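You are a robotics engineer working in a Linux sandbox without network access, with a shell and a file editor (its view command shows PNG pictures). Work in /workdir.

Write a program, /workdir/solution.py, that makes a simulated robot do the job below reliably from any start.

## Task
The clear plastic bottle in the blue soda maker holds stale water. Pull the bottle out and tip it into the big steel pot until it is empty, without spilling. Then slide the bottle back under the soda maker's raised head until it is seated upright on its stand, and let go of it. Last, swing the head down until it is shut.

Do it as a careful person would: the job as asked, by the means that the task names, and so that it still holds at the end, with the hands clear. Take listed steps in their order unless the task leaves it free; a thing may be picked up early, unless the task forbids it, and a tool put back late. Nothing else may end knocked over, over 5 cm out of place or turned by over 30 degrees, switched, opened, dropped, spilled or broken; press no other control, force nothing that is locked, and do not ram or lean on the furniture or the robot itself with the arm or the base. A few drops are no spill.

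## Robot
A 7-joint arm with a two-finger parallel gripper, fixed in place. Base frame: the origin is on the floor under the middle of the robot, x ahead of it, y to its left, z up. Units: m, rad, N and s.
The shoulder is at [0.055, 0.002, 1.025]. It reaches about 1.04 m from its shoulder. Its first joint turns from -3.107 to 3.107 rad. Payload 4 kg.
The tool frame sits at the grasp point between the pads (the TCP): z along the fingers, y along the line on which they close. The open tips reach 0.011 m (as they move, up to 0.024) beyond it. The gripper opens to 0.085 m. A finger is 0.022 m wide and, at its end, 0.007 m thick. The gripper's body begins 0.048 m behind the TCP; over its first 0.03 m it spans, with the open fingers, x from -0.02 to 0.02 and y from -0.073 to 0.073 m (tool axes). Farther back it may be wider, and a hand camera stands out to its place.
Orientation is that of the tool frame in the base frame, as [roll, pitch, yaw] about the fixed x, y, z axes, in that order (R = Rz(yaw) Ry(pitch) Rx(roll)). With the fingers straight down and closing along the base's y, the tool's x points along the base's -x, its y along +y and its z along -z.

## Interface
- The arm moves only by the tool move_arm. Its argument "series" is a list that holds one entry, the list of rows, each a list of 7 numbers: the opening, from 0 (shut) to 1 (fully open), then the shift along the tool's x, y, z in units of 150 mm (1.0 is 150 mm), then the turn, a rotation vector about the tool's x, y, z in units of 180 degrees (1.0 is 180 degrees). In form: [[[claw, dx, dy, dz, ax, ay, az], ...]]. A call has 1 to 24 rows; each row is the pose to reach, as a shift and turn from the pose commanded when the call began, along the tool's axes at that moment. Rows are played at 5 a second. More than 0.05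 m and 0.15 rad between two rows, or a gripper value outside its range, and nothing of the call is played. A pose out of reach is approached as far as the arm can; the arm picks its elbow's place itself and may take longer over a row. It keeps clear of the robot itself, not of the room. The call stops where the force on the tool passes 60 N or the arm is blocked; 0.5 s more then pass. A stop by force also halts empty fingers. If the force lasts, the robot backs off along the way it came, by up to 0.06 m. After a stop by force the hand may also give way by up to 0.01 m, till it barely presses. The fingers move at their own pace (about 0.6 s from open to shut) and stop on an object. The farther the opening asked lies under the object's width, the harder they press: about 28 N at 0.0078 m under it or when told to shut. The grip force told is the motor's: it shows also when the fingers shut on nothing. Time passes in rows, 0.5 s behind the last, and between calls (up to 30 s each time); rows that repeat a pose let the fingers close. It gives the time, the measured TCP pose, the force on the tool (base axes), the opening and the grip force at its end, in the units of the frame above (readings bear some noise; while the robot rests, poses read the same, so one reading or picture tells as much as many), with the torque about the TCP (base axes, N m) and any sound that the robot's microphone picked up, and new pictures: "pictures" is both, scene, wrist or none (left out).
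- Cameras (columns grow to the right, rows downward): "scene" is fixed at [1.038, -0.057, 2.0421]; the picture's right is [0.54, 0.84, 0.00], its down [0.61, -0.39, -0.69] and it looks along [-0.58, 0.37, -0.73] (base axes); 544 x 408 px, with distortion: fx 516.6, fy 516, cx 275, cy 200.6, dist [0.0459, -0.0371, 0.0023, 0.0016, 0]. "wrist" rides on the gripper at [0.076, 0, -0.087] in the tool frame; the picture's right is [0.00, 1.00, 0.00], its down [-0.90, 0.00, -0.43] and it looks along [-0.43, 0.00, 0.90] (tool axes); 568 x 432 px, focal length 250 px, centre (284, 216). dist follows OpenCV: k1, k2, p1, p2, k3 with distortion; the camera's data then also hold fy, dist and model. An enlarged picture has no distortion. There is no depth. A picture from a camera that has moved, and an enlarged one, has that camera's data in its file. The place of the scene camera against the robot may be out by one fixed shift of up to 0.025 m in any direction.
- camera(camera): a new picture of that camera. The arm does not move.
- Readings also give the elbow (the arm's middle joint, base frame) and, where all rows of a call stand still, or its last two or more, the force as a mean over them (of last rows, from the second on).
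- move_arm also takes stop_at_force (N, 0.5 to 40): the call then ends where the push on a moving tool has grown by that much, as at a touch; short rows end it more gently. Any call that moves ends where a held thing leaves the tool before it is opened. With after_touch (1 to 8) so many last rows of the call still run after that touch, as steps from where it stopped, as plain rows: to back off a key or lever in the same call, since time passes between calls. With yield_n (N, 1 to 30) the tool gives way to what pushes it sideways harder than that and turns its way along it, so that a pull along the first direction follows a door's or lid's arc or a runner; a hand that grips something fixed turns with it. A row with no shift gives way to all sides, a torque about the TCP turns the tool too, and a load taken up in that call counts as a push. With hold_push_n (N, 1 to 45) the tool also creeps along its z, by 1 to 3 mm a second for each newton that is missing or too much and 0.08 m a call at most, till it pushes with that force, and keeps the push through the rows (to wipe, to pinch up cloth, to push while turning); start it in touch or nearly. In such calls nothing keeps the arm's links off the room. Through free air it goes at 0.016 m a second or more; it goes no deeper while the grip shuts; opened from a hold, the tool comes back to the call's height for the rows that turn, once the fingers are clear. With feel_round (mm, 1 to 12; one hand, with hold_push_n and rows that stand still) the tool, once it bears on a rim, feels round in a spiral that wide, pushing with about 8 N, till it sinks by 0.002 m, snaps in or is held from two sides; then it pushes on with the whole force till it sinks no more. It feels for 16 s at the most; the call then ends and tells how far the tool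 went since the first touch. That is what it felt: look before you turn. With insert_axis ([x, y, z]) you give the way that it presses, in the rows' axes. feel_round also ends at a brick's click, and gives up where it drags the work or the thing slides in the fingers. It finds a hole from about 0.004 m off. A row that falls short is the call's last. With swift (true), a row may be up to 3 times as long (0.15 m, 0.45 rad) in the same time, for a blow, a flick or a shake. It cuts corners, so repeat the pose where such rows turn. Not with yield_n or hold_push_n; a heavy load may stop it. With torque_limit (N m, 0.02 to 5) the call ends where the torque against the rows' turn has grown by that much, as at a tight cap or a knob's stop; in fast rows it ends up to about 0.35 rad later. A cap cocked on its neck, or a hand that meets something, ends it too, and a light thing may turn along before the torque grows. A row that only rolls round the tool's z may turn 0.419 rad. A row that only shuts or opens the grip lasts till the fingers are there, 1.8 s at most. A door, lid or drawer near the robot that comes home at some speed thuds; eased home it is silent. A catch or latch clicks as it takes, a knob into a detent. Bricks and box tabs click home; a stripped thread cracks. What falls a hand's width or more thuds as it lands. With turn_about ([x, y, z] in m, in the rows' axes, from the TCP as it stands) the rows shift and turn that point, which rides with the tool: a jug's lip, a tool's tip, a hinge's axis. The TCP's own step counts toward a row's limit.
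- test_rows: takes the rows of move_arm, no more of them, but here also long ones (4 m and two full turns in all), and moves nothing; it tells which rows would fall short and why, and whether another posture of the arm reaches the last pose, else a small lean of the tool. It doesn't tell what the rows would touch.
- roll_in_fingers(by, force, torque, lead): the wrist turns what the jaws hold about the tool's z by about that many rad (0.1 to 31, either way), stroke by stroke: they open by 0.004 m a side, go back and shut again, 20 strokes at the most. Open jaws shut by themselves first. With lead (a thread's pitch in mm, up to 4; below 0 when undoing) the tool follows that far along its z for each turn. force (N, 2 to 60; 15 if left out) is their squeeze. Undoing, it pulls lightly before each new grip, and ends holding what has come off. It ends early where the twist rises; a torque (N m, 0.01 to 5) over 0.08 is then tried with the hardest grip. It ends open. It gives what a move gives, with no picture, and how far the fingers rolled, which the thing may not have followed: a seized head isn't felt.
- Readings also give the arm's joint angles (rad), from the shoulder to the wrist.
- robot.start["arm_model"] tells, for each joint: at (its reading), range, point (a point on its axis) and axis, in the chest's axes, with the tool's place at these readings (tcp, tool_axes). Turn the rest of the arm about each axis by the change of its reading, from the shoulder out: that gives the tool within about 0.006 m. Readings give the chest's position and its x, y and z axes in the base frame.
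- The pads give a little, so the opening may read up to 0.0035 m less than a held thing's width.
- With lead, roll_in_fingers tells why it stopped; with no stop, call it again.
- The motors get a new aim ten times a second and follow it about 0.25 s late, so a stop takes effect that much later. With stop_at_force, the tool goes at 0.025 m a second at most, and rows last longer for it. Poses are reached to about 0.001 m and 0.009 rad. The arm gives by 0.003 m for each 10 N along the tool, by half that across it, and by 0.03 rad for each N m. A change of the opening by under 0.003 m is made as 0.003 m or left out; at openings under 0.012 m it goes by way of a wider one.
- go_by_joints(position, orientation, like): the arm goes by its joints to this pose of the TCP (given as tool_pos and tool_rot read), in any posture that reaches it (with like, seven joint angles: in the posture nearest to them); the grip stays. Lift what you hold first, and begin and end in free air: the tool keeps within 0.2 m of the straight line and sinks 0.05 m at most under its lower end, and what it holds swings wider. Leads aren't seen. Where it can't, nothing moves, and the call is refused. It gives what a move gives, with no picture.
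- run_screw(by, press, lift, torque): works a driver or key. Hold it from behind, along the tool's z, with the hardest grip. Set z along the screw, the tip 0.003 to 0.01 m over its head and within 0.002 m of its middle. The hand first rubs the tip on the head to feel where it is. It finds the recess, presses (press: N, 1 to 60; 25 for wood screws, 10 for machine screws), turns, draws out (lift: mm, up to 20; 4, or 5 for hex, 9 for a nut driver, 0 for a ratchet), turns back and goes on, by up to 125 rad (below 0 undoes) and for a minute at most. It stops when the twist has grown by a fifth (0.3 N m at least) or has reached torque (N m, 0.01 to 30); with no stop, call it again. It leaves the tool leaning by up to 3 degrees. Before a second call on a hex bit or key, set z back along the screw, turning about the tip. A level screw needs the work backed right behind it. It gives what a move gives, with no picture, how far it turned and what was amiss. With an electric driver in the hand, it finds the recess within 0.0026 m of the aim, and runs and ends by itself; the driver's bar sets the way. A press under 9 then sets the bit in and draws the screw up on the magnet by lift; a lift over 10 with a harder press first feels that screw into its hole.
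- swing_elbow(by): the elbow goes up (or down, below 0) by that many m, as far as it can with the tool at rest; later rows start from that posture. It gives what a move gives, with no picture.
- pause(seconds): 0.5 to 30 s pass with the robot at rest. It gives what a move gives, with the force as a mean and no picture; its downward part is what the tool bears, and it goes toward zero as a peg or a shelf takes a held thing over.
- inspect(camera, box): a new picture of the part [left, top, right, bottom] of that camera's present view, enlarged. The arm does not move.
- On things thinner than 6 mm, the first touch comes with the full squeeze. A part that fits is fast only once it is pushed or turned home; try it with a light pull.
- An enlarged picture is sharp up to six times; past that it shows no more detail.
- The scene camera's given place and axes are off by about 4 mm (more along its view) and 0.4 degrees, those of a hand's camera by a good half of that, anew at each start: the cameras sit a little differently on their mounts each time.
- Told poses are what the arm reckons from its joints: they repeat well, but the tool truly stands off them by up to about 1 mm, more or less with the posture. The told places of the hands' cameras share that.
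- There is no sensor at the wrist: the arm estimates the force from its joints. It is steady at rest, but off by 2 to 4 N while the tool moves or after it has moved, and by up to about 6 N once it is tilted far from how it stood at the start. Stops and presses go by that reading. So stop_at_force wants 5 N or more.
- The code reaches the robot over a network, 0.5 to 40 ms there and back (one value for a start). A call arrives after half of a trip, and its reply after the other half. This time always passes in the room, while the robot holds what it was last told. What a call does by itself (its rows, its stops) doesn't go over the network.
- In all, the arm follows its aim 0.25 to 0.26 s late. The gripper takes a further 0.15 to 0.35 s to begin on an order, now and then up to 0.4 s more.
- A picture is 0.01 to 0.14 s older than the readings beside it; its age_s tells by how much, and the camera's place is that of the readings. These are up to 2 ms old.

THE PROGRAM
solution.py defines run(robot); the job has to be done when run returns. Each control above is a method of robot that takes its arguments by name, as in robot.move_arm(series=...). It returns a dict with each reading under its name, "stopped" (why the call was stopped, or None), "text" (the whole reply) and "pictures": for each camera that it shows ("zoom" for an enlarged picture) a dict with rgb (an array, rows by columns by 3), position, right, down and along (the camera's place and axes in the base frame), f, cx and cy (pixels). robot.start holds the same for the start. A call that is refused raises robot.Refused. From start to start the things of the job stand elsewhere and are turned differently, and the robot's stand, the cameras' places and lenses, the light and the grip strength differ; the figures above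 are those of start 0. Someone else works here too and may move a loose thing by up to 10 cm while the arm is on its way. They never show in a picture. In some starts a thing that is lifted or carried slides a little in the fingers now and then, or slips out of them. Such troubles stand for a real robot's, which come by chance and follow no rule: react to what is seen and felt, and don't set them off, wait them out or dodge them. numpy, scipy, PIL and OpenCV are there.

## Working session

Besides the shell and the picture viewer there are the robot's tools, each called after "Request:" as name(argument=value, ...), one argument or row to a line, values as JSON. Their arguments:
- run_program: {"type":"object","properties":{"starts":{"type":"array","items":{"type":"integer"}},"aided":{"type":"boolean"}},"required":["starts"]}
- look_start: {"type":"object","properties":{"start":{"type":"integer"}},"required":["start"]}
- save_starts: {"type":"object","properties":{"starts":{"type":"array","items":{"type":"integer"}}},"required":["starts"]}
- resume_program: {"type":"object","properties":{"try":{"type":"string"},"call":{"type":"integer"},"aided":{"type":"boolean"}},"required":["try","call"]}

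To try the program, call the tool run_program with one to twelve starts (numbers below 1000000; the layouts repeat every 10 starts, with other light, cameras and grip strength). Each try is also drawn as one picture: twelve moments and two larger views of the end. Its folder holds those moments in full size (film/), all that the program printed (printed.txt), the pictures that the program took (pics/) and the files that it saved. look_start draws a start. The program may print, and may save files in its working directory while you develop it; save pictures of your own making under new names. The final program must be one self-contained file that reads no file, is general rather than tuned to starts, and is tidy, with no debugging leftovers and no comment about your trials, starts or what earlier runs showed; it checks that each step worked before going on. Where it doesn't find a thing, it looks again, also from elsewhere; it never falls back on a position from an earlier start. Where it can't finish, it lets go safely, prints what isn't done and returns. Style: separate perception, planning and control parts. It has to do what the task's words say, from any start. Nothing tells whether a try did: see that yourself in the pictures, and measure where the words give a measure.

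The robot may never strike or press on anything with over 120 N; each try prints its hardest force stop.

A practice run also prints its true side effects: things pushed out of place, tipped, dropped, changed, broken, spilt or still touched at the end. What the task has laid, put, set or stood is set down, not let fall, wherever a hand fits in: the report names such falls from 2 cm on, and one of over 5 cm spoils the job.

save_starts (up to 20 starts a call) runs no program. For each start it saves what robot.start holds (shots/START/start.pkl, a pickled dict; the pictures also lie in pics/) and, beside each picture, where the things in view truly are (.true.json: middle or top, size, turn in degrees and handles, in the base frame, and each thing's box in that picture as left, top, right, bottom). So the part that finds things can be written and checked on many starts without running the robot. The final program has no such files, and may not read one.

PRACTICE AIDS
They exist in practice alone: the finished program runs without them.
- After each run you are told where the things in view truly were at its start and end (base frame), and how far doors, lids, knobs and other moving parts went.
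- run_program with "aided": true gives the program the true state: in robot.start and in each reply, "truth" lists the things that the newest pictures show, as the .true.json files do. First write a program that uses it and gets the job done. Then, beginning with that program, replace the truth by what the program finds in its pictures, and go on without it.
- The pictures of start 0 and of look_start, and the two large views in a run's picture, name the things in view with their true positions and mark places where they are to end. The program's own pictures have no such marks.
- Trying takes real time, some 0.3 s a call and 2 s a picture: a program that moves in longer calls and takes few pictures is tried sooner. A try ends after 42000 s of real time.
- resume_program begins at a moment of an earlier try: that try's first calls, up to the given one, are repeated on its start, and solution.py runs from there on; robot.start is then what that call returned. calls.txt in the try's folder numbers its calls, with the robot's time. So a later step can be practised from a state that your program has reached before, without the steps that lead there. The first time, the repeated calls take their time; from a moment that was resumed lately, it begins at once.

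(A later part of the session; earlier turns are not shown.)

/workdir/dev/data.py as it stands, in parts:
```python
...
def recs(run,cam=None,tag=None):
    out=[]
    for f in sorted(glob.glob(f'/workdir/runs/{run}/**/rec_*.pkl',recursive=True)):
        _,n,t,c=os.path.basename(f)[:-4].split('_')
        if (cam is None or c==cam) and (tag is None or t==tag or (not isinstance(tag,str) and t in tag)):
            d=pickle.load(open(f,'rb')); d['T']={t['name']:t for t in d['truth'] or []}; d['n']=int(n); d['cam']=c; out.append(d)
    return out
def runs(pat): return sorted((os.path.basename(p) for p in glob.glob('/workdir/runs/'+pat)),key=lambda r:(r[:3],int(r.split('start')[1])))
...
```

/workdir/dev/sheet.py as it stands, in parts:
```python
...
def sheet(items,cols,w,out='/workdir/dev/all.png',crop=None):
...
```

```bash
cd /workdir; ls; ls src dev; cat src/00_head.py src/20_plan.py src/30_hand.py
```

```text
dev
pics
runs
shots
solution.py
src
start0
dev:
all.png
all2.png
data.py
e1.py
e2.py
e3.py
e4.py
lib.py
mont.py
overlay.py
plan1.py
rec.py
sheet.py
slip.py
t_plan.py
tools.py

src:
00_head.py
20_plan.py
30_hand.py
"""Empty the soda maker's bottle into the steel pot, seat it again and shut the head.

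The bottle's body is as wide as the gripper opens, so it is held by its neck with a
level hand and tipped by rolling the wrist: its weight then bears on the pads' faces
and not on their friction.
"""
import itertools
from dataclasses import dataclass, replace

import cv2
import numpy as np
from scipy.optimize import least_squares
from scipy.spatial.transform import Rotation

# ======================================================================================
# Shapes of the things, and geometry helpers
# ======================================================================================

DEG = np.pi / 180
UP = np.array([0.0, 0.0, 1.0])

# The soda maker's frame: origin in the middle of the bottle's stand, x toward the column.
PLATE_X, PLATE_HALF_WIDTH, PLATE_THICKNESS = (-0.07, 0.155), 0.06, 0.015
COLUMN_X, COLUMN_RADIUS, COLUMN_HEIGHT = 0.102, 0.048, 0.315
HINGE = np.array([0.13, 0.0, 0.33])
HEAD_RAISED = 50 * DEG
# The head's parts, from the hinge, when it is shut.
HEAD_MIDDLE, HEAD_HALF_SIZE = np.array([-0.0775, 0.0, 0.005]), np.array([0.0975, 0.04, 0.02])
SLEEVE_TOP, SLEEVE_RADIUS, SLEEVE_LENGTH = np.array([-0.13, 0.0, -0.015]), 0.023, 0.09
HANDLE, HANDLE_THICKNESS = np.array([-0.2076, 0.0, 0.005]), 0.012

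BOTTLE_HEIGHT, BODY_HEIGHT, NECK_LENGTH = 0.22, 0.14, 0.025
BODY_RADIUS, NECK_RADIUS = 0.042, 0.02
POT_RADIUS, POT_HEIGHT = 0.1, 0.15


def turn(axis, angle):
    return Rotation.from_euler(axis, angle).as_matrix()


def unit(vectors):
    return vectors / np.maximum(np.linalg.norm(vectors, axis=-1, keepdims=True), 1e-9)


def heading(angle):
    """The level unit vector(s) at this angle from the x axis."""
    return np.stack([np.cos(angle), np.sin(angle), np.zeros_like(angle)], axis=-1)


def ring(count):
    return heading(np.arange(count) * 2 * np.pi / count)


def grid(*axes):
    return np.stack(np.meshgrid(*axes, indexing="ij"), axis=-1).reshape(-1, len(axes))


@dataclass(frozen=True)
class Pose:
    place: np.ndarray
    axes: np.ndarray

    def to_base(self, points):
        return np.asarray(points) @ self.axes.T + self.place

    def to_local(self, points):
        return (np.asarray(points) - self.place) @ self.axes

    def shifted(self, shift):
        return Pose(self.place + shift, self.axes)

    def backed(self, distance):
        return self.shifted(-distance * self.axes[:, 2])

    def turn_to(self, other):
        return Rotation.from_matrix(self.axes.T @ other.axes).as_rotvec()

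    def toward(self, other, part):
        swing = Rotation.from_rotvec(part * self.turn_to(other)).as_matrix()
        return Pose(self.place + part * (other.place - self.place), self.axes @ swing)


@dataclass(frozen=True)
class SodaMaker:
    seat: np.ndarray
    yaw: float
    head_angle: float = HEAD_RAISED

    @property
    def frame(self):
        return Pose(self.seat, turn("z", self.yaw))

    @property
    def head_frame(self):
        return Pose(self.frame.to_base(HINGE), self.frame.axes @ turn("y", self.head_angle))

    @property
    def counter_z(self):
        return self.seat[2] - PLATE_THICKNESS


class Trouble(Exception):
    """A step could not be done."""


# ======================================================================================
# Planning
# ======================================================================================

GRIP_HEIGHT = BOTTLE_HEIGHT - 0.012   # of the TCP over the bottle's foot
HOVER = 0.015                         # of the foot over the stand, sliding out and in
OVER_RIM = 0.04                       # of the foot over the pot, while it is carried
TILT_DRY, TILT_EMPTY = 60 * DEG, 140 * DEG
POUR_HEIGHT = 0.11                    # of the TCP over the rim: the rolled hand needs this room
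STREAM_THROW = 0.035                  # the water lands about this far ahead of the TCP

# Balls (x, y, z, radius) in the tool frame that cover the hand and the held bottle.
HAND_BALLS = np.array(
    [[x, side * y, z, r] for side in (-1, 1) for x, y, z, r in
     [(0, 0.035, 0.005, 0.02), (0, 0.045, -0.035, 0.022), (0, 0.048, -0.068, 0.027),
      (0.055, 0.028, -0.155, 0.024)]]
    + [[0.08, 0, -0.098, 0.027], [-0.045, 0, -0.09, 0.03], [0, 0, -0.085, 0.043],
       [0, 0, -0.13, 0.047], [0, 0, -0.18, 0.048], [0, 0, -0.24, 0.052], [0, 0, -0.31, 0.055]])
BOTTLE_BALLS = np.array(
    [[-0.04, 0, 0, 0.033]] + [[-x, 0, 0, 0.044] for x in (0.075, 0.105, 0.135, 0.165)]
    + [[-GRIP_HEIGHT + 0.008, 0.033 * y, 0.033 * z, 0.013] for y, z, _ in ring(8)])


def hand_pose(place, yaw, pitch=0.0, roll=0.0):
    """Fingers along `yaw`, dipped by `pitch`; at no roll the camera is on top."""
    level = np.array([[0.0, 0.0, 1.0], [0.0, -1.0, 0.0], [1.0, 0.0, 0.0]])
    return Pose(np.asarray(place, float), turn("z", yaw) @ turn("y", pitch) @ level @ turn("z", roll))


def between(start, waypoints, step, turn_step):
    """Poses along the straight legs through the waypoints, at most a step apart."""
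    poses = []
    for a, b in zip([start, *waypoints], waypoints):
        length = max(np.linalg.norm(b.place - a.place) / step, np.linalg.norm(a.turn_to(b)) / turn_step)
        count = max(1, int(np.ceil(length)))
        poses += [a.toward(b, (k + 1) / count) for k in range(count)]
    return poses


def gap_of(excess):
    """Signed distance to a solid, from how far points exceed each of its bounds."""
    return np.linalg.norm(np.maximum(excess, 0), axis=-1) + np.minimum(excess.max(axis=-1), 0)


def cylinder_gap(points, top, radius, length):
    offset = points - top
    return gap_of(np.stack([np.linalg.norm(offset[..., :2], axis=-1) - radius,
                            np.abs(offset[..., 2] + length / 2) - length / 2], axis=-1))


def clearance(poses, balls, maker, pot):
    """The least gap between the balls, carried through the poses, and the soda maker or the pot."""
    points = np.array([pose.to_base(balls[:, :3]) for pose in poses])
    at_head = maker.head_frame.to_local(points)
    column_top = maker.frame.to_base([COLUMN_X, 0, COLUMN_HEIGHT])
    gaps = [cylinder_gap(points, pot, POT_RADIUS, POT_HEIGHT),
            cylinder_gap(points, column_top, COLUMN_RADIUS - 0.015, COLUMN_HEIGHT),
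            cylinder_gap(at_head, SLEEVE_TOP, SLEEVE_RADIUS, SLEEVE_LENGTH),
            gap_of(np.abs(at_head - HEAD_MIDDLE) - HEAD_HALF_SIZE),
            gap_of(np.abs(at_head - HANDLE) - [0.01, 0.035, 0.01])]
    return float((np.min(gaps, axis=0) - balls[:, 3]).min())


class ArmModel:
    """Closed-form joint angles of the arm with its elbow straight up."""

    def __init__(self, start):
        model = start["arm_model"]
        shoulder, elbow, wrist = np.array(model["point"])[[1, 3, 5]]
        self.shoulder = shoulder @ np.array(start["chest axes"]) + start["chest position"]
        self.upper = np.linalg.norm(elbow - shoulder)
        self.fore = np.linalg.norm(wrist - elbow)
        self.hand = np.linalg.norm(model["tcp"] - wrist)
        self.low, self.high = np.array(model["range"]).T

    def bearing(self, point):
        return float(np.arctan2(point[1] - self.shoulder[1], point[0] - self.shoulder[0]))

    def joints(self, pose):
        wrist = pose.backed(self.hand).place
        reach = np.linalg.norm(wrist - self.shoulder)
        bend = np.arccos(np.clip((reach**2 - self.upper**2 - self.fore**2) / (2 * self.upper * self.fore), -1, 1))
        lean = (np.arccos((wrist[2] - self.shoulder[2]) / reach)
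                - np.arctan2(self.fore * np.sin(bend), self.upper + self.fore * np.cos(bend)))
        swing = self.bearing(wrist)
        rest = (turn("z", swing) @ turn("y", lean + bend)).T @ pose.axes
        return np.array([swing, lean, 0.0, bend, -np.arctan2(rest[1, 2], rest[0, 2]),
                         np.arccos(np.clip(rest[2, 2], -1, 1)), np.arctan2(rest[2, 1], rest[2, 0])])

    def ease(self, poses):
        """How far (rad) the joints stay from their limits and from a straight wrist."""
        angles = np.unwrap([self.joints(pose) for pose in poses], axis=0)
        return float(min((angles - self.low).min(), (self.high - angles).min(), angles[:, 5].min()))


def survey_pose(arm, bearing):
    """High and close to the robot, looking down on the counter."""
    return hand_pose(arm.shoulder + 0.33 * heading(bearing) + 0.3 * UP, bearing, 45 * DEG)


def look_pose(foot, yaw):
    """Looking down at a bottle from a hand's length away."""
    return hand_pose(foot - 0.15 * heading(yaw) + 0.32 * UP, yaw, 35 * DEG)


@dataclass(frozen=True)
class Fetch:
    """A way to a bottle standing at `foot`, and out with it; backward it sets a bottle there."""
    foot: np.ndarray
    yaw: float
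    pull: np.ndarray
    carry_z: float

    @property
    def grip(self):
        return hand_pose(self.foot + GRIP_HEIGHT * UP, self.yaw)

    @property
    def ready(self):
        return self.grip.backed(0.085).shifted(0.01 * UP)

    @property
    def way_in(self):
        return [look_pose(self.foot, self.yaw), self.ready]

    @property
    def way_out(self):
        hover = self.grip.shifted(HOVER * UP)
        out = hover.shifted(self.pull + HOVER * UP)
        return [hover, out, out.shifted((self.carry_z - out.place[2]) * UP)]


@dataclass(frozen=True)
class Pour:
    """Tipping the bottle over the pot; its foot stays above the rim at every tilt."""
    pot: np.ndarray
    yaw: float
    pitch: float

    def at(self, tilt):
        upright = np.cos(tilt) * np.cos(self.pitch)
        foot_drop = GRIP_HEIGHT * upright + BODY_RADIUS * np.sqrt(1 - upright**2)
        height = max(POUR_HEIGHT - 0.07 * np.sin(self.pitch), foot_drop + OVER_RIM)
        place = self.pot - STREAM_THROW * heading(self.yaw + np.pi / 2) + height * UP
        return hand_pose(place, self.yaw, self.pitch, -tilt)

    def sweep(self, first, last):
        count = int(np.ceil(abs(last - first) / (20 * DEG))) + 1
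        return [self.at(tilt) for tilt in np.linspace(first, last, count)]


def ranked(rated):
    """The options that clear the things, best first, from (option, clearance, ease, cost)."""
    merits = [(min(gap, 0.03) / 0.03 + min(ease, 0.35) / 0.35 - cost, option)
              for option, gap, ease, cost in rated if gap > 0.004 and ease > -0.25]
    return [option for _, option in sorted(merits, key=lambda merit: -merit[0])]


def plan_fetches(arm, maker, pot, foot):
    rated = []
    pulls = [(-0.06, 0.07), (-0.09, 0.04), (-0.03, 0.09), (-0.11, 0.0), (-0.07, -0.06), (-0.03, 0.0)]
    for slant, (rank, pull) in itertools.product(np.arange(-45, 26, 5) * DEG, enumerate(pulls)):
        fetch = Fetch(foot, maker.yaw + slant, maker.frame.axes @ [*pull, 0], pot[2] + GRIP_HEIGHT + OVER_RIM)
        empty = between(fetch.way_in[0], [*fetch.way_in, fetch.grip], 0.04, 0.3)
        laden = between(fetch.grip, fetch.way_out, 0.03, 0.3)
        gap = min(clearance(empty + laden, HAND_BALLS, maker, pot), clearance(laden, BOTTLE_BALLS, maker, pot))
        rated.append((fetch, gap, arm.ease(empty + laden), 0.4 * abs(slant + 25 * DEG) + 0.03 * rank))
    return ranked(rated)


def plan_pours(arm, maker, pot, start):
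    rated = []
    for slant, pitch in itertools.product(np.arange(-95, 21, 5) * DEG, np.arange(0, 22, 7) * DEG):
        pour = Pour(pot, maker.yaw + slant, pitch)
        poses = between(start, pour.sweep(0, TILT_EMPTY), 0.03, 0.4)
        gap = clearance(poses, np.vstack([HAND_BALLS, BOTTLE_BALLS]), maker, pot)
        rated.append((pour, gap, arm.ease(poses), 0.1 * abs(slant) + 8 * pitch))
    return ranked(rated)


@dataclass(frozen=True)
class Swing:
    """Holding the bar of the head's handle, which turns between the pads as the head swings."""
    maker: SodaMaker
    pitch: float
    roll: float

    def at(self, angle):
        bar = replace(self.maker, head_angle=angle).head_frame.to_base(HANDLE)
        pitch = self.pitch + 0.2 * (HEAD_RAISED - angle)
        return hand_pose(bar, self.maker.yaw, pitch, self.roll).backed(0.009)

    def arc(self, first, last):
        count = int(np.ceil(abs(last - first) / (5 * DEG))) + 1
        return [self.at(angle) for angle in np.linspace(first, last, count)]

    def ready(self, angle):
        return self.at(angle).backed(0.07)


def plan_swings(arm, maker, pot, start):
    rated = []
    for pitch, roll in itertools.product(np.arange(10, 46, 5) * DEG, (-np.pi / 2, np.pi / 2)):
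        swing = Swing(maker, pitch, roll)
        approach = between(start, [swing.ready(maker.head_angle)], 0.03, 0.3)
        poses = approach + swing.arc(maker.head_angle, 0) + [swing.ready(0)]
        rated.append((swing, clearance(approach, HAND_BALLS, maker, pot), arm.ease(poses),
                      abs(pitch - 28 * DEG) + 0.01 * roll))
    return ranked(rated)


# ======================================================================================
# Control
# ======================================================================================

class Hand:
    """Moves the tool through poses given in the base frame."""
    MAX_ROWS, SHIFT_UNIT, FULL_OPENING = 24, 0.15, 0.085

    def __init__(self, robot):
        self.robot = robot
        self.reading = robot.start
        self.opening = self.FULL_OPENING

    @property
    def pose(self):
        return Pose(np.array(self.reading["tool_pos"]), turn("xyz", self.reading["tool_rot"]))

    @property
    def width(self):
        return self.reading["gripper_width"]

    def _series(self, poses):
        here = self.pose
        return [[[self.opening / self.FULL_OPENING, *(here.to_local(pose.place) / self.SHIFT_UNIT).tolist(),
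                  *(here.turn_to(pose) / np.pi).tolist()] for pose in poses]]

    def can_follow(self, waypoints):
        return "every row is in reach" in self.robot.test_rows(series=self._series(waypoints))["text"]

    def try_move(self, waypoints, step=0.03, turn_step=0.1, **options):
        """Goes through the waypoints; returns why it was stopped, or None."""
        poses = between(self.pose, waypoints, step, turn_step)
        for first in range(0, len(poses), self.MAX_ROWS):
            self.reading = self.robot.move_arm(series=self._series(poses[first:first + self.MAX_ROWS]), **options)
            if self.reading["stopped"]:
                return self.reading["stopped"]
        return None

    def move(self, waypoints, step=0.03, turn_step=0.1):
        stopped = self.try_move(waypoints, step, turn_step)
        if stopped:
            raise Trouble(stopped)

    def move_by_joints(self, pose, like):
        angles = Rotation.from_matrix(pose.axes).as_euler("xyz")
        self.reading = self.robot.go_by_joints(position=pose.place.tolist(), orientation=angles.tolist(),
                                               like=like.tolist())

    def open_to(self, opening):
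        self.opening = opening
        self.reading = self.robot.move_arm(series=self._series([self.pose] * 2))

    def force(self, seconds=0.5):
        self.reading = self.robot.pause(seconds=seconds)
        return np.array(self.reading["mean force"])
```

```bash
cd /workdir; cat dev/rec.py dev/e4.py dev/data.py dev/sheet.py dev/tools.py; nproc; free -g
```

```text
import pickle as _pickle
def _log(*a):
    with open('log.txt','a') as f: print(*a,file=f)
class Recorder:
    """dev only: logs every call, and saves pictures with readings."""
    def __init__(s,robot):
        s._r=robot; s.start=robot.start; s.Refused=robot.Refused; s.n=0; s.tag='start'; s._save(robot.start)
    def _save(s,r):
        if 'tool_pos' in r: s.read={k:r[k] for k in ('tool_pos','tool_rot','gripper_width','time_s')}
        for cam,p in (r.get('pictures') or {}).items():
            _pickle.dump(dict(pic=p,truth=r.get('truth'),read=s.read,tag=s.tag),open('rec_%03d_%s_%s.pkl'%(s.n,s.tag,cam),'wb'))
    def __getattr__(s,name):
        f=getattr(s._r,name)
        def call(**kw):
            s.n+=1; r=f(**kw); s._save(r); line=''
            if 'tool_pos' in r:
                line='%d %s %s t=%.1f p=%s F=%s M=%s w=%.4f g=%.0f q=%s'%(s.n,s.tag,name,r['time_s'],r['tool_pos'],r.get('mean force',r['ft_force']),r['moment'],r['gripper_width'],r['grasp_force'],[round(x,2) for x in r['joint angles']])
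                known=('time_s','tool_','ft_','moment','gripper_w','grasp_f','joint ang','elbow','chest','mean force','joints allow')
                extra=[l for l in r['text'].split('\n') if not l.startswith(known)]
                if extra or r['stopped']: line+=' !! '+str(r['stopped'])+' | '+' / '.join(extra)
                _log(line)
            if name=='test_rows': _log('TEST',r['text'])
            if r.get('truth') and 'tool_pos' in r:
                _log('      truth',[(t['name'][-6:],t['centre'],t['tilt']) for t in r['truth'] if t['name'] in('soda bottle','steel pot')],[(np.round(Pose(np.array(s.read['tool_pos']),turn('xyz',s.read['tool_rot'])).to_local(t['centre']),3).tolist()) for t in r['truth'] if t['name']=='soda bottle'])
            return r
        return call
def run(robot):
    robot=Recorder(robot); st=robot.start
    T={}
    def upd(r):
        for t in r['truth']: T[t['name']]=t
    def snap(tag,both=False):
        robot.tag=tag; upd(robot.camera(camera='wrist'))
        if both: upd(robot.camera(camera='scene'))
    upd(st)
    h=T['soda maker head']; yaw=np.arctan2(-h['axis'][0],h['axis'][1]); maker=SodaMaker(np.array(h['pivot'])-turn('z',yaw)@HINGE,yaw)
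    pot=lambda:np.array(T['steel pot']['centre'])+0.075*UP
    foot=lambda:np.array(T['soda bottle']['centre'])-0.11*UP
    arm=ArmModel(st); hand=Hand(robot)
    p=hand.pose; hand.move([Pose(arm.shoulder+0.3*heading(arm.bearing(p.place))+0.22*UP,p.axes)])
    sv=survey_pose(arm,arm.bearing(maker.seat)); hand.move_by_joints(sv,arm.joints(sv)); snap('survey',True)
    front=look_pose(maker.seat,maker.yaw); hand.move([front]); snap('front')
    f=plan_fetches(arm,maker,pot(),foot())[0]; pr=plan_pours(arm,maker,pot(),f.way_out[-1])[0]
    hand.can_follow([*f.way_in,f.grip,*f.way_out,*pr.sweep(0,TILT_EMPTY)])
    hand.move(f.way_in[:1]); snap('side')
    f=plan_fetches(arm,maker,pot(),foot())[0]
    hand.move([f.ready]); snap('ready',True)
    f=plan_fetches(arm,maker,pot(),foot())[0]
    hand.move([f.grip],0.015); snap('at')
    hand.open_to(0); snap('grip'); hand.force()
    hand.move(f.way_out[:1],0.005); hand.force(); snap('lift')
    hand.move(f.way_out[1:2],0.015); snap('out')
    hand.move(f.way_out[2:],0.02); snap('high',True)
    pr=plan_pours(arm,maker,pot(),hand.pose)[0]
    hand.can_follow(pr.sweep(0,TILT_EMPTY))
    hand.move([pr.at(0)],0.02,0.07); snap('over')
    hand.move(pr.sweep(0,60*DEG),0.02,0.07); snap('t60',True)
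    hand.move(pr.sweep(60*DEG,80*DEG),0.02,0.05); snap('t80')
    hand.move(pr.sweep(80*DEG,100*DEG),0.02,0.015); snap('t100',True)
    hand.move(pr.sweep(100*DEG,120*DEG),0.02,0.015); snap('t120')
    hand.move(pr.sweep(120*DEG,140*DEG),0.02,0.05); snap('t140'); hand.force(2); snap('t140b',True)
    hand.move(pr.sweep(140*DEG,0),0.02,0.1); snap('upright')
    f=plan_fetches(arm,maker,pot(),maker.seat)[0]
    hand.move(f.way_out[::-1][:2],0.02,0.07); snap('low')
    hand.move(f.way_out[:1],0.015); snap('hover'); hand.force()
    hand.try_move([f.grip.shifted(-0.008*UP)],0.0015,stop_at_force=6); hand.force(); snap('down')
    hand.open_to(0.085); hand.move([f.ready],0.02); snap('ready2')
    hand.move(f.way_in[:1]); snap('side2'); hand.move([front]); snap('front2',True)
    back=front.shifted(-0.04*heading(yaw)); sw=plan_swings(arm,maker,pot(),back)[0]
    hand.can_follow([back,sw.ready(HEAD_RAISED),*sw.arc(HEAD_RAISED,0),sw.ready(0)])
    hand.move([back,sw.ready(HEAD_RAISED)]); snap('head')
    hand.open_to(0.034); hand.move([sw.at(HEAD_RAISED)],0.012); hand.open_to(0)
    hand.move(sw.arc(HEAD_RAISED,6*DEG),0.01); hand.try_move(sw.arc(6*DEG,-4*DEG),0.002,stop_at_force=9); hand.force()
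    hand.open_to(0.034); hand.move([sw.ready(0)],0.02); hand.open_to(0.085); snap('shut',True)
import glob,pickle,os,numpy as np
from scipy.spatial.transform import Rotation as _R
def recs(run,cam=None,tag=None):
    out=[]
    for f in sorted(glob.glob(f'/workdir/runs/{run}/**/rec_*.pkl',recursive=True)):
        _,n,t,c=os.path.basename(f)[:-4].split('_')
        if (cam is None or c==cam) and (tag is None or t==tag or (not isinstance(tag,str) and t in tag)):
            d=pickle.load(open(f,'rb')); d['T']={t['name']:t for t in d['truth'] or []}; d['n']=int(n); d['cam']=c; out.append(d)
    return out
def runs(pat): return sorted((os.path.basename(p) for p in glob.glob('/workdir/runs/'+pat)),key=lambda r:(r[:3],int(r.split('start')[1])))
def inhand(d):
    R=_R.from_euler('xyz',d['read']['tool_rot']).as_matrix()
    return (np.array(d['T']['soda bottle']['centre'])-d['read']['tool_pos'])@R
import sys,cv2; from data import *
def sheet(items,cols,w,out='/workdir/dev/all.png',crop=None):
    ims=[]
    for lab,rgb in items:
        if crop: rgb=rgb[crop[1]:crop[3],crop[0]:crop[2]]
        h=int(w*rgb.shape[0]/rgb.shape[1]) if crop else int(w*.76)
        im=np.ascontiguousarray(cv2.resize(rgb[:,:,::-1],(w,h),interpolation=cv2.INTER_AREA if w<rgb.shape[1] else cv2.INTER_CUBIC)); cv2.putText(im,lab,(3,14),0,0.45,(0,255,255),1); ims.append(im)
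    while len(ims)%cols: ims.append(np.zeros_like(ims[0]))
    cv2.imwrite(out,np.vstack([np.hstack(ims[i:i+cols]) for i in range(0,len(ims),cols)]))
import sys; sys.path.insert(0,'/workdir/dev')
from lib import *
def loadcam(f):
    c=json.load(open(f.replace('.png','')+'.json'))
    for k in ['position','right','down','along']: c[k]=np.array(c[k])
    c['rgb']=cv2.imread(f.replace('.png','')+'.png')[:,:,::-1].copy()
    return c
def ray(c,px):
    d=c['along']+c['right']*(px[0]-c['cx'])/c['f']+c['down']*(px[1]-c['cy'])/c.get('fy',c['f']); return d/np.linalg.norm(d)
def tri(obs):
    A=np.zeros((3,3));b=np.zeros(3)
    for c,px in obs:
        d=ray(c,px); M=np.eye(3)-np.outer(d,d); A+=M; b+=M@c['position']
    return np.linalg.solve(A,b)
def onz(c,px,z):
    d=ray(c,px); return c['position']+d*(z-c['position'][2])/d[2]
def near_axis(c,px,xy):
    d=ray(c,px); t=((np.array(xy)-c['position'][:2])@d[:2])/(d[:2]@d[:2]); P=c['position']+t*d
    return np.linalg.norm(P[:2]-xy),P[2]
2
               total        used        free      shared  buff/cache   available
Mem:               3           0           3           0           0           3
Swap:              0           0           0
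```

```bash
cd /workdir/dev; ls ../runs; python -c "
from sheet import *
it=[]
for r in runs('00[56]_*'):
    for d in recs(r,'wrist','survey'): it.append((r,d['pic']['rgb']))
sheet(it,5,380)
d=recs('005_start0','wrist','survey')[0]
print({k:v for k,v in d['pic'].items() if k!='rgb'})
for t in d['truth']: print(t)
d=recs('005_start0','scene','survey')[0]
print({k:v for k,v in d['pic'].items() if k!='rgb'})
"
```

```text
002_start9
003_start9
004_start9
005_start0
005_start1
005_start19
005_start2
005_start3
005_start4
005_start5
005_start6
005_start7
005_start8
006_start10
006_start11
006_start12
006_start13
006_start14
006_start15
006_start16
006_start17
006_start18
006_start2
{'position': array([0.3232, 0.1806, 1.4391]), 'right': array([ 0.5573, -0.8303,  0.0035]), 'down': array([-0.7827, -0.5267, -0.3319]), 'along': array([ 0.2774,  0.1822, -0.9433]), 'f': 250.0, 'cx': 284.0, 'cy': 216.0, 'age_s': 0.122}
{'name': 'soda bottle', 'centre': [0.661, 0.407, 1.025], 'size': [0.084, 0.084, 0.22], 'yaw': 45.0, 'tilt': 0, 'foot_top_z': [0.915, 1.135]}
{'name': 'steel pot', 'centre': [0.495, 0.156, 0.975], 'size': [0.2, 0.2, 0.15], 'yaw': 57.0, 'tilt': 0, 'foot_top_z': [0.9, 1.05]}
{'name': 'soda maker stand', 'top': [0.661, 0.407, 0.915], 'size': [0.09, 0.09], 'yaw': 45.0}
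{'name': 'soda maker head', 'centre': [0.705, 0.45, 1.313], 'handles': [[0.661, 0.406, 1.407]], 'moves': 'turns', 'axis': [-0.71, 0.71, 0.0], 'pivot': [0.753, 0.499, 1.245], 'now': 49.8, 'shut_open': [0.0, 50.0]}
{'name': 'orange half', 'centre': [0.311, 0.354, 0.926], 'corners': [[0.287, 0.382, 0.913], [0.282, 0.33, 0.913], [0.335, 0.325, 0.913], [0.34, 0.377, 0.913]], 'top_z': 0.95}
{'position': array([ 1.038 , -0.057 ,  2.0421]), 'right': array([0.541, 0.841, 0.   ]), 'down': array([ 0.6108, -0.3928, -0.6875]), 'along': array([-0.5782,  0.3719, -0.7262]), 'f': 516.6, 'cx': 275.0, 'cy': 200.6, 'fy': 516.0, 'dist': array([ 0.0459, -0.0371,  0.0023,  0.0016,  0.    ]), 'model': 'radial', 'age_s': 0.124}
```

View /workdir/dev/all.png

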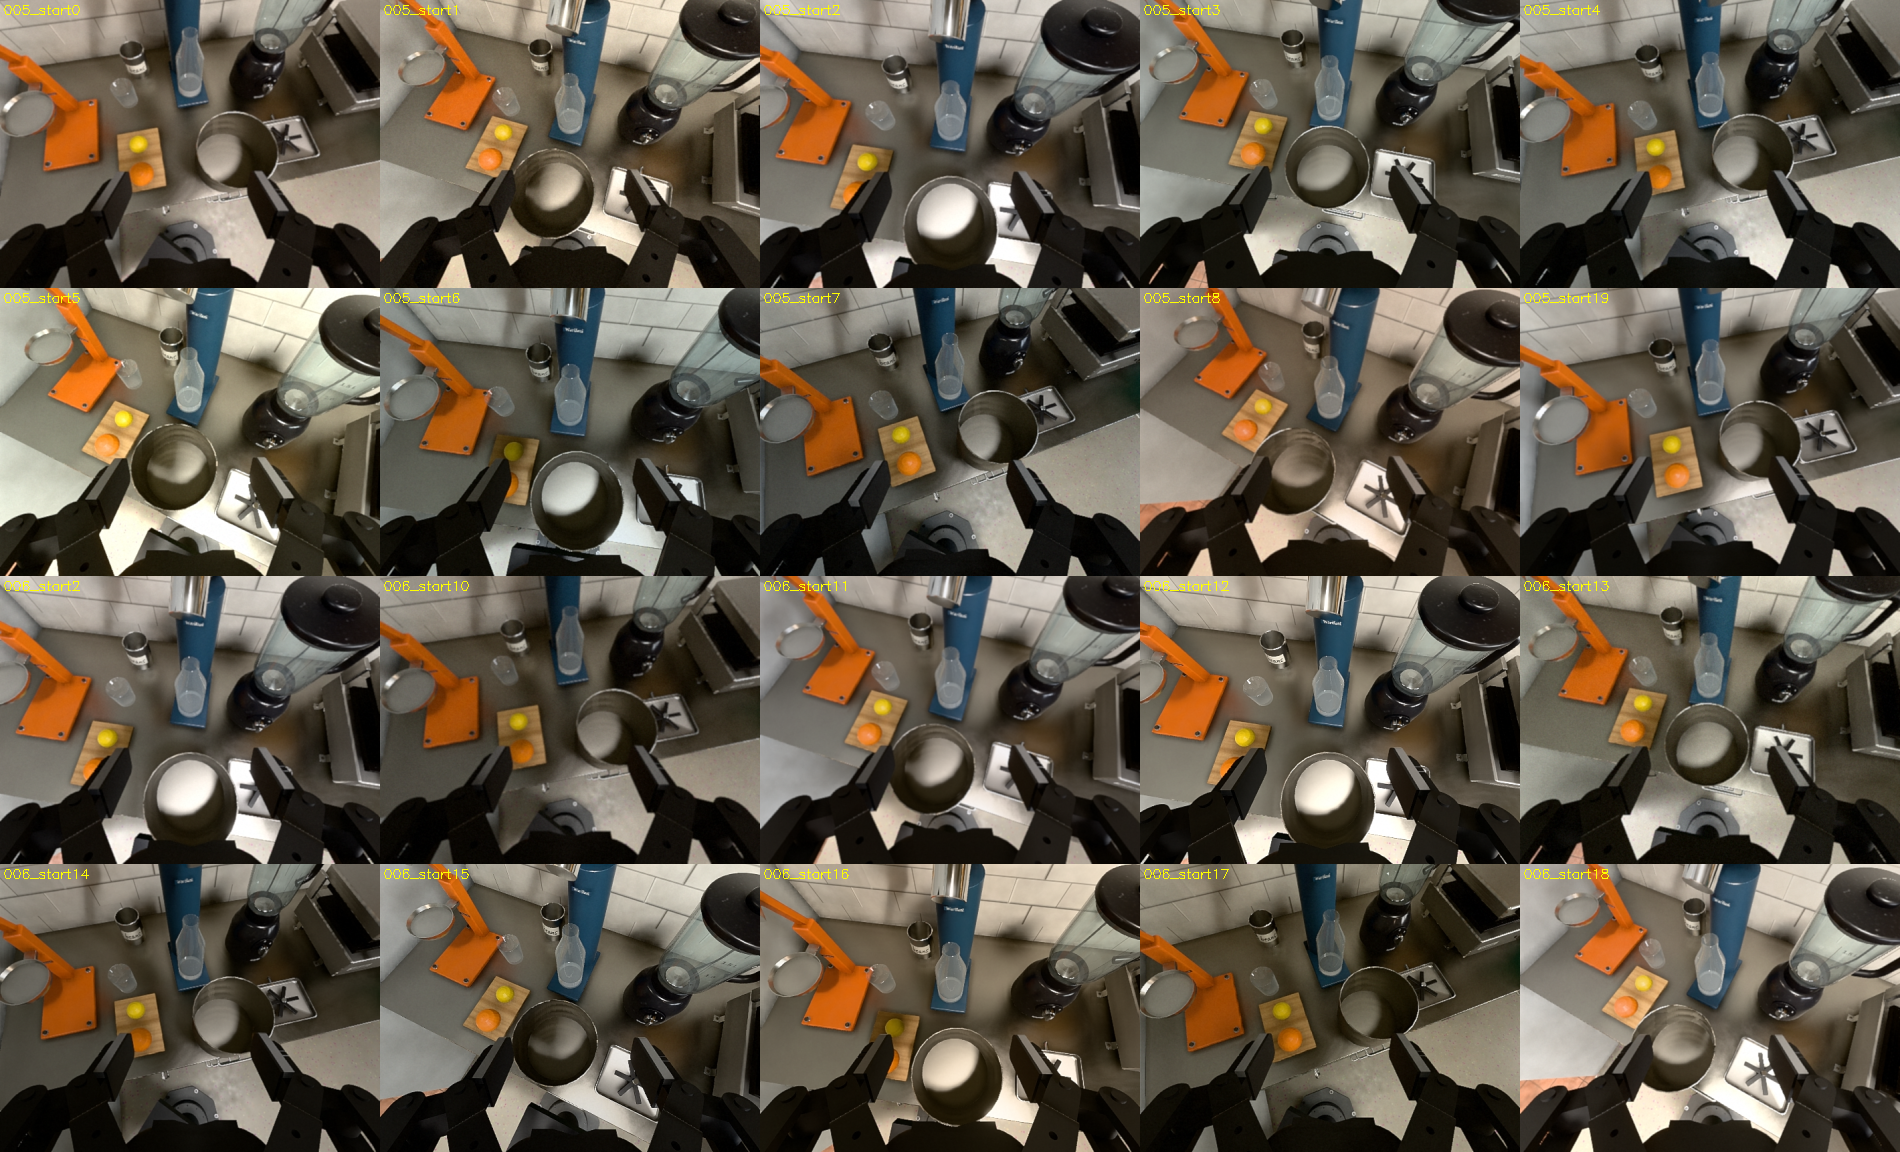

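```bash
cd /workdir/dev; python -c "
from sheet import *
it=[]
for r in ['005_start0','005_start5','006_start17','006_start18']:
    for d in recs(r,'wrist',['front','side','ready']): it.append((r+d['tag'],d['pic']['rgb']))
sheet(it,3,568)
it=[]
for r in runs('00[56]_*'):
    for d in recs(r,'scene','start'): it.append((r,d['pic']['rgb']))
sheet(it,5,380,'all2.png')
"
```

```text
(no output)
```

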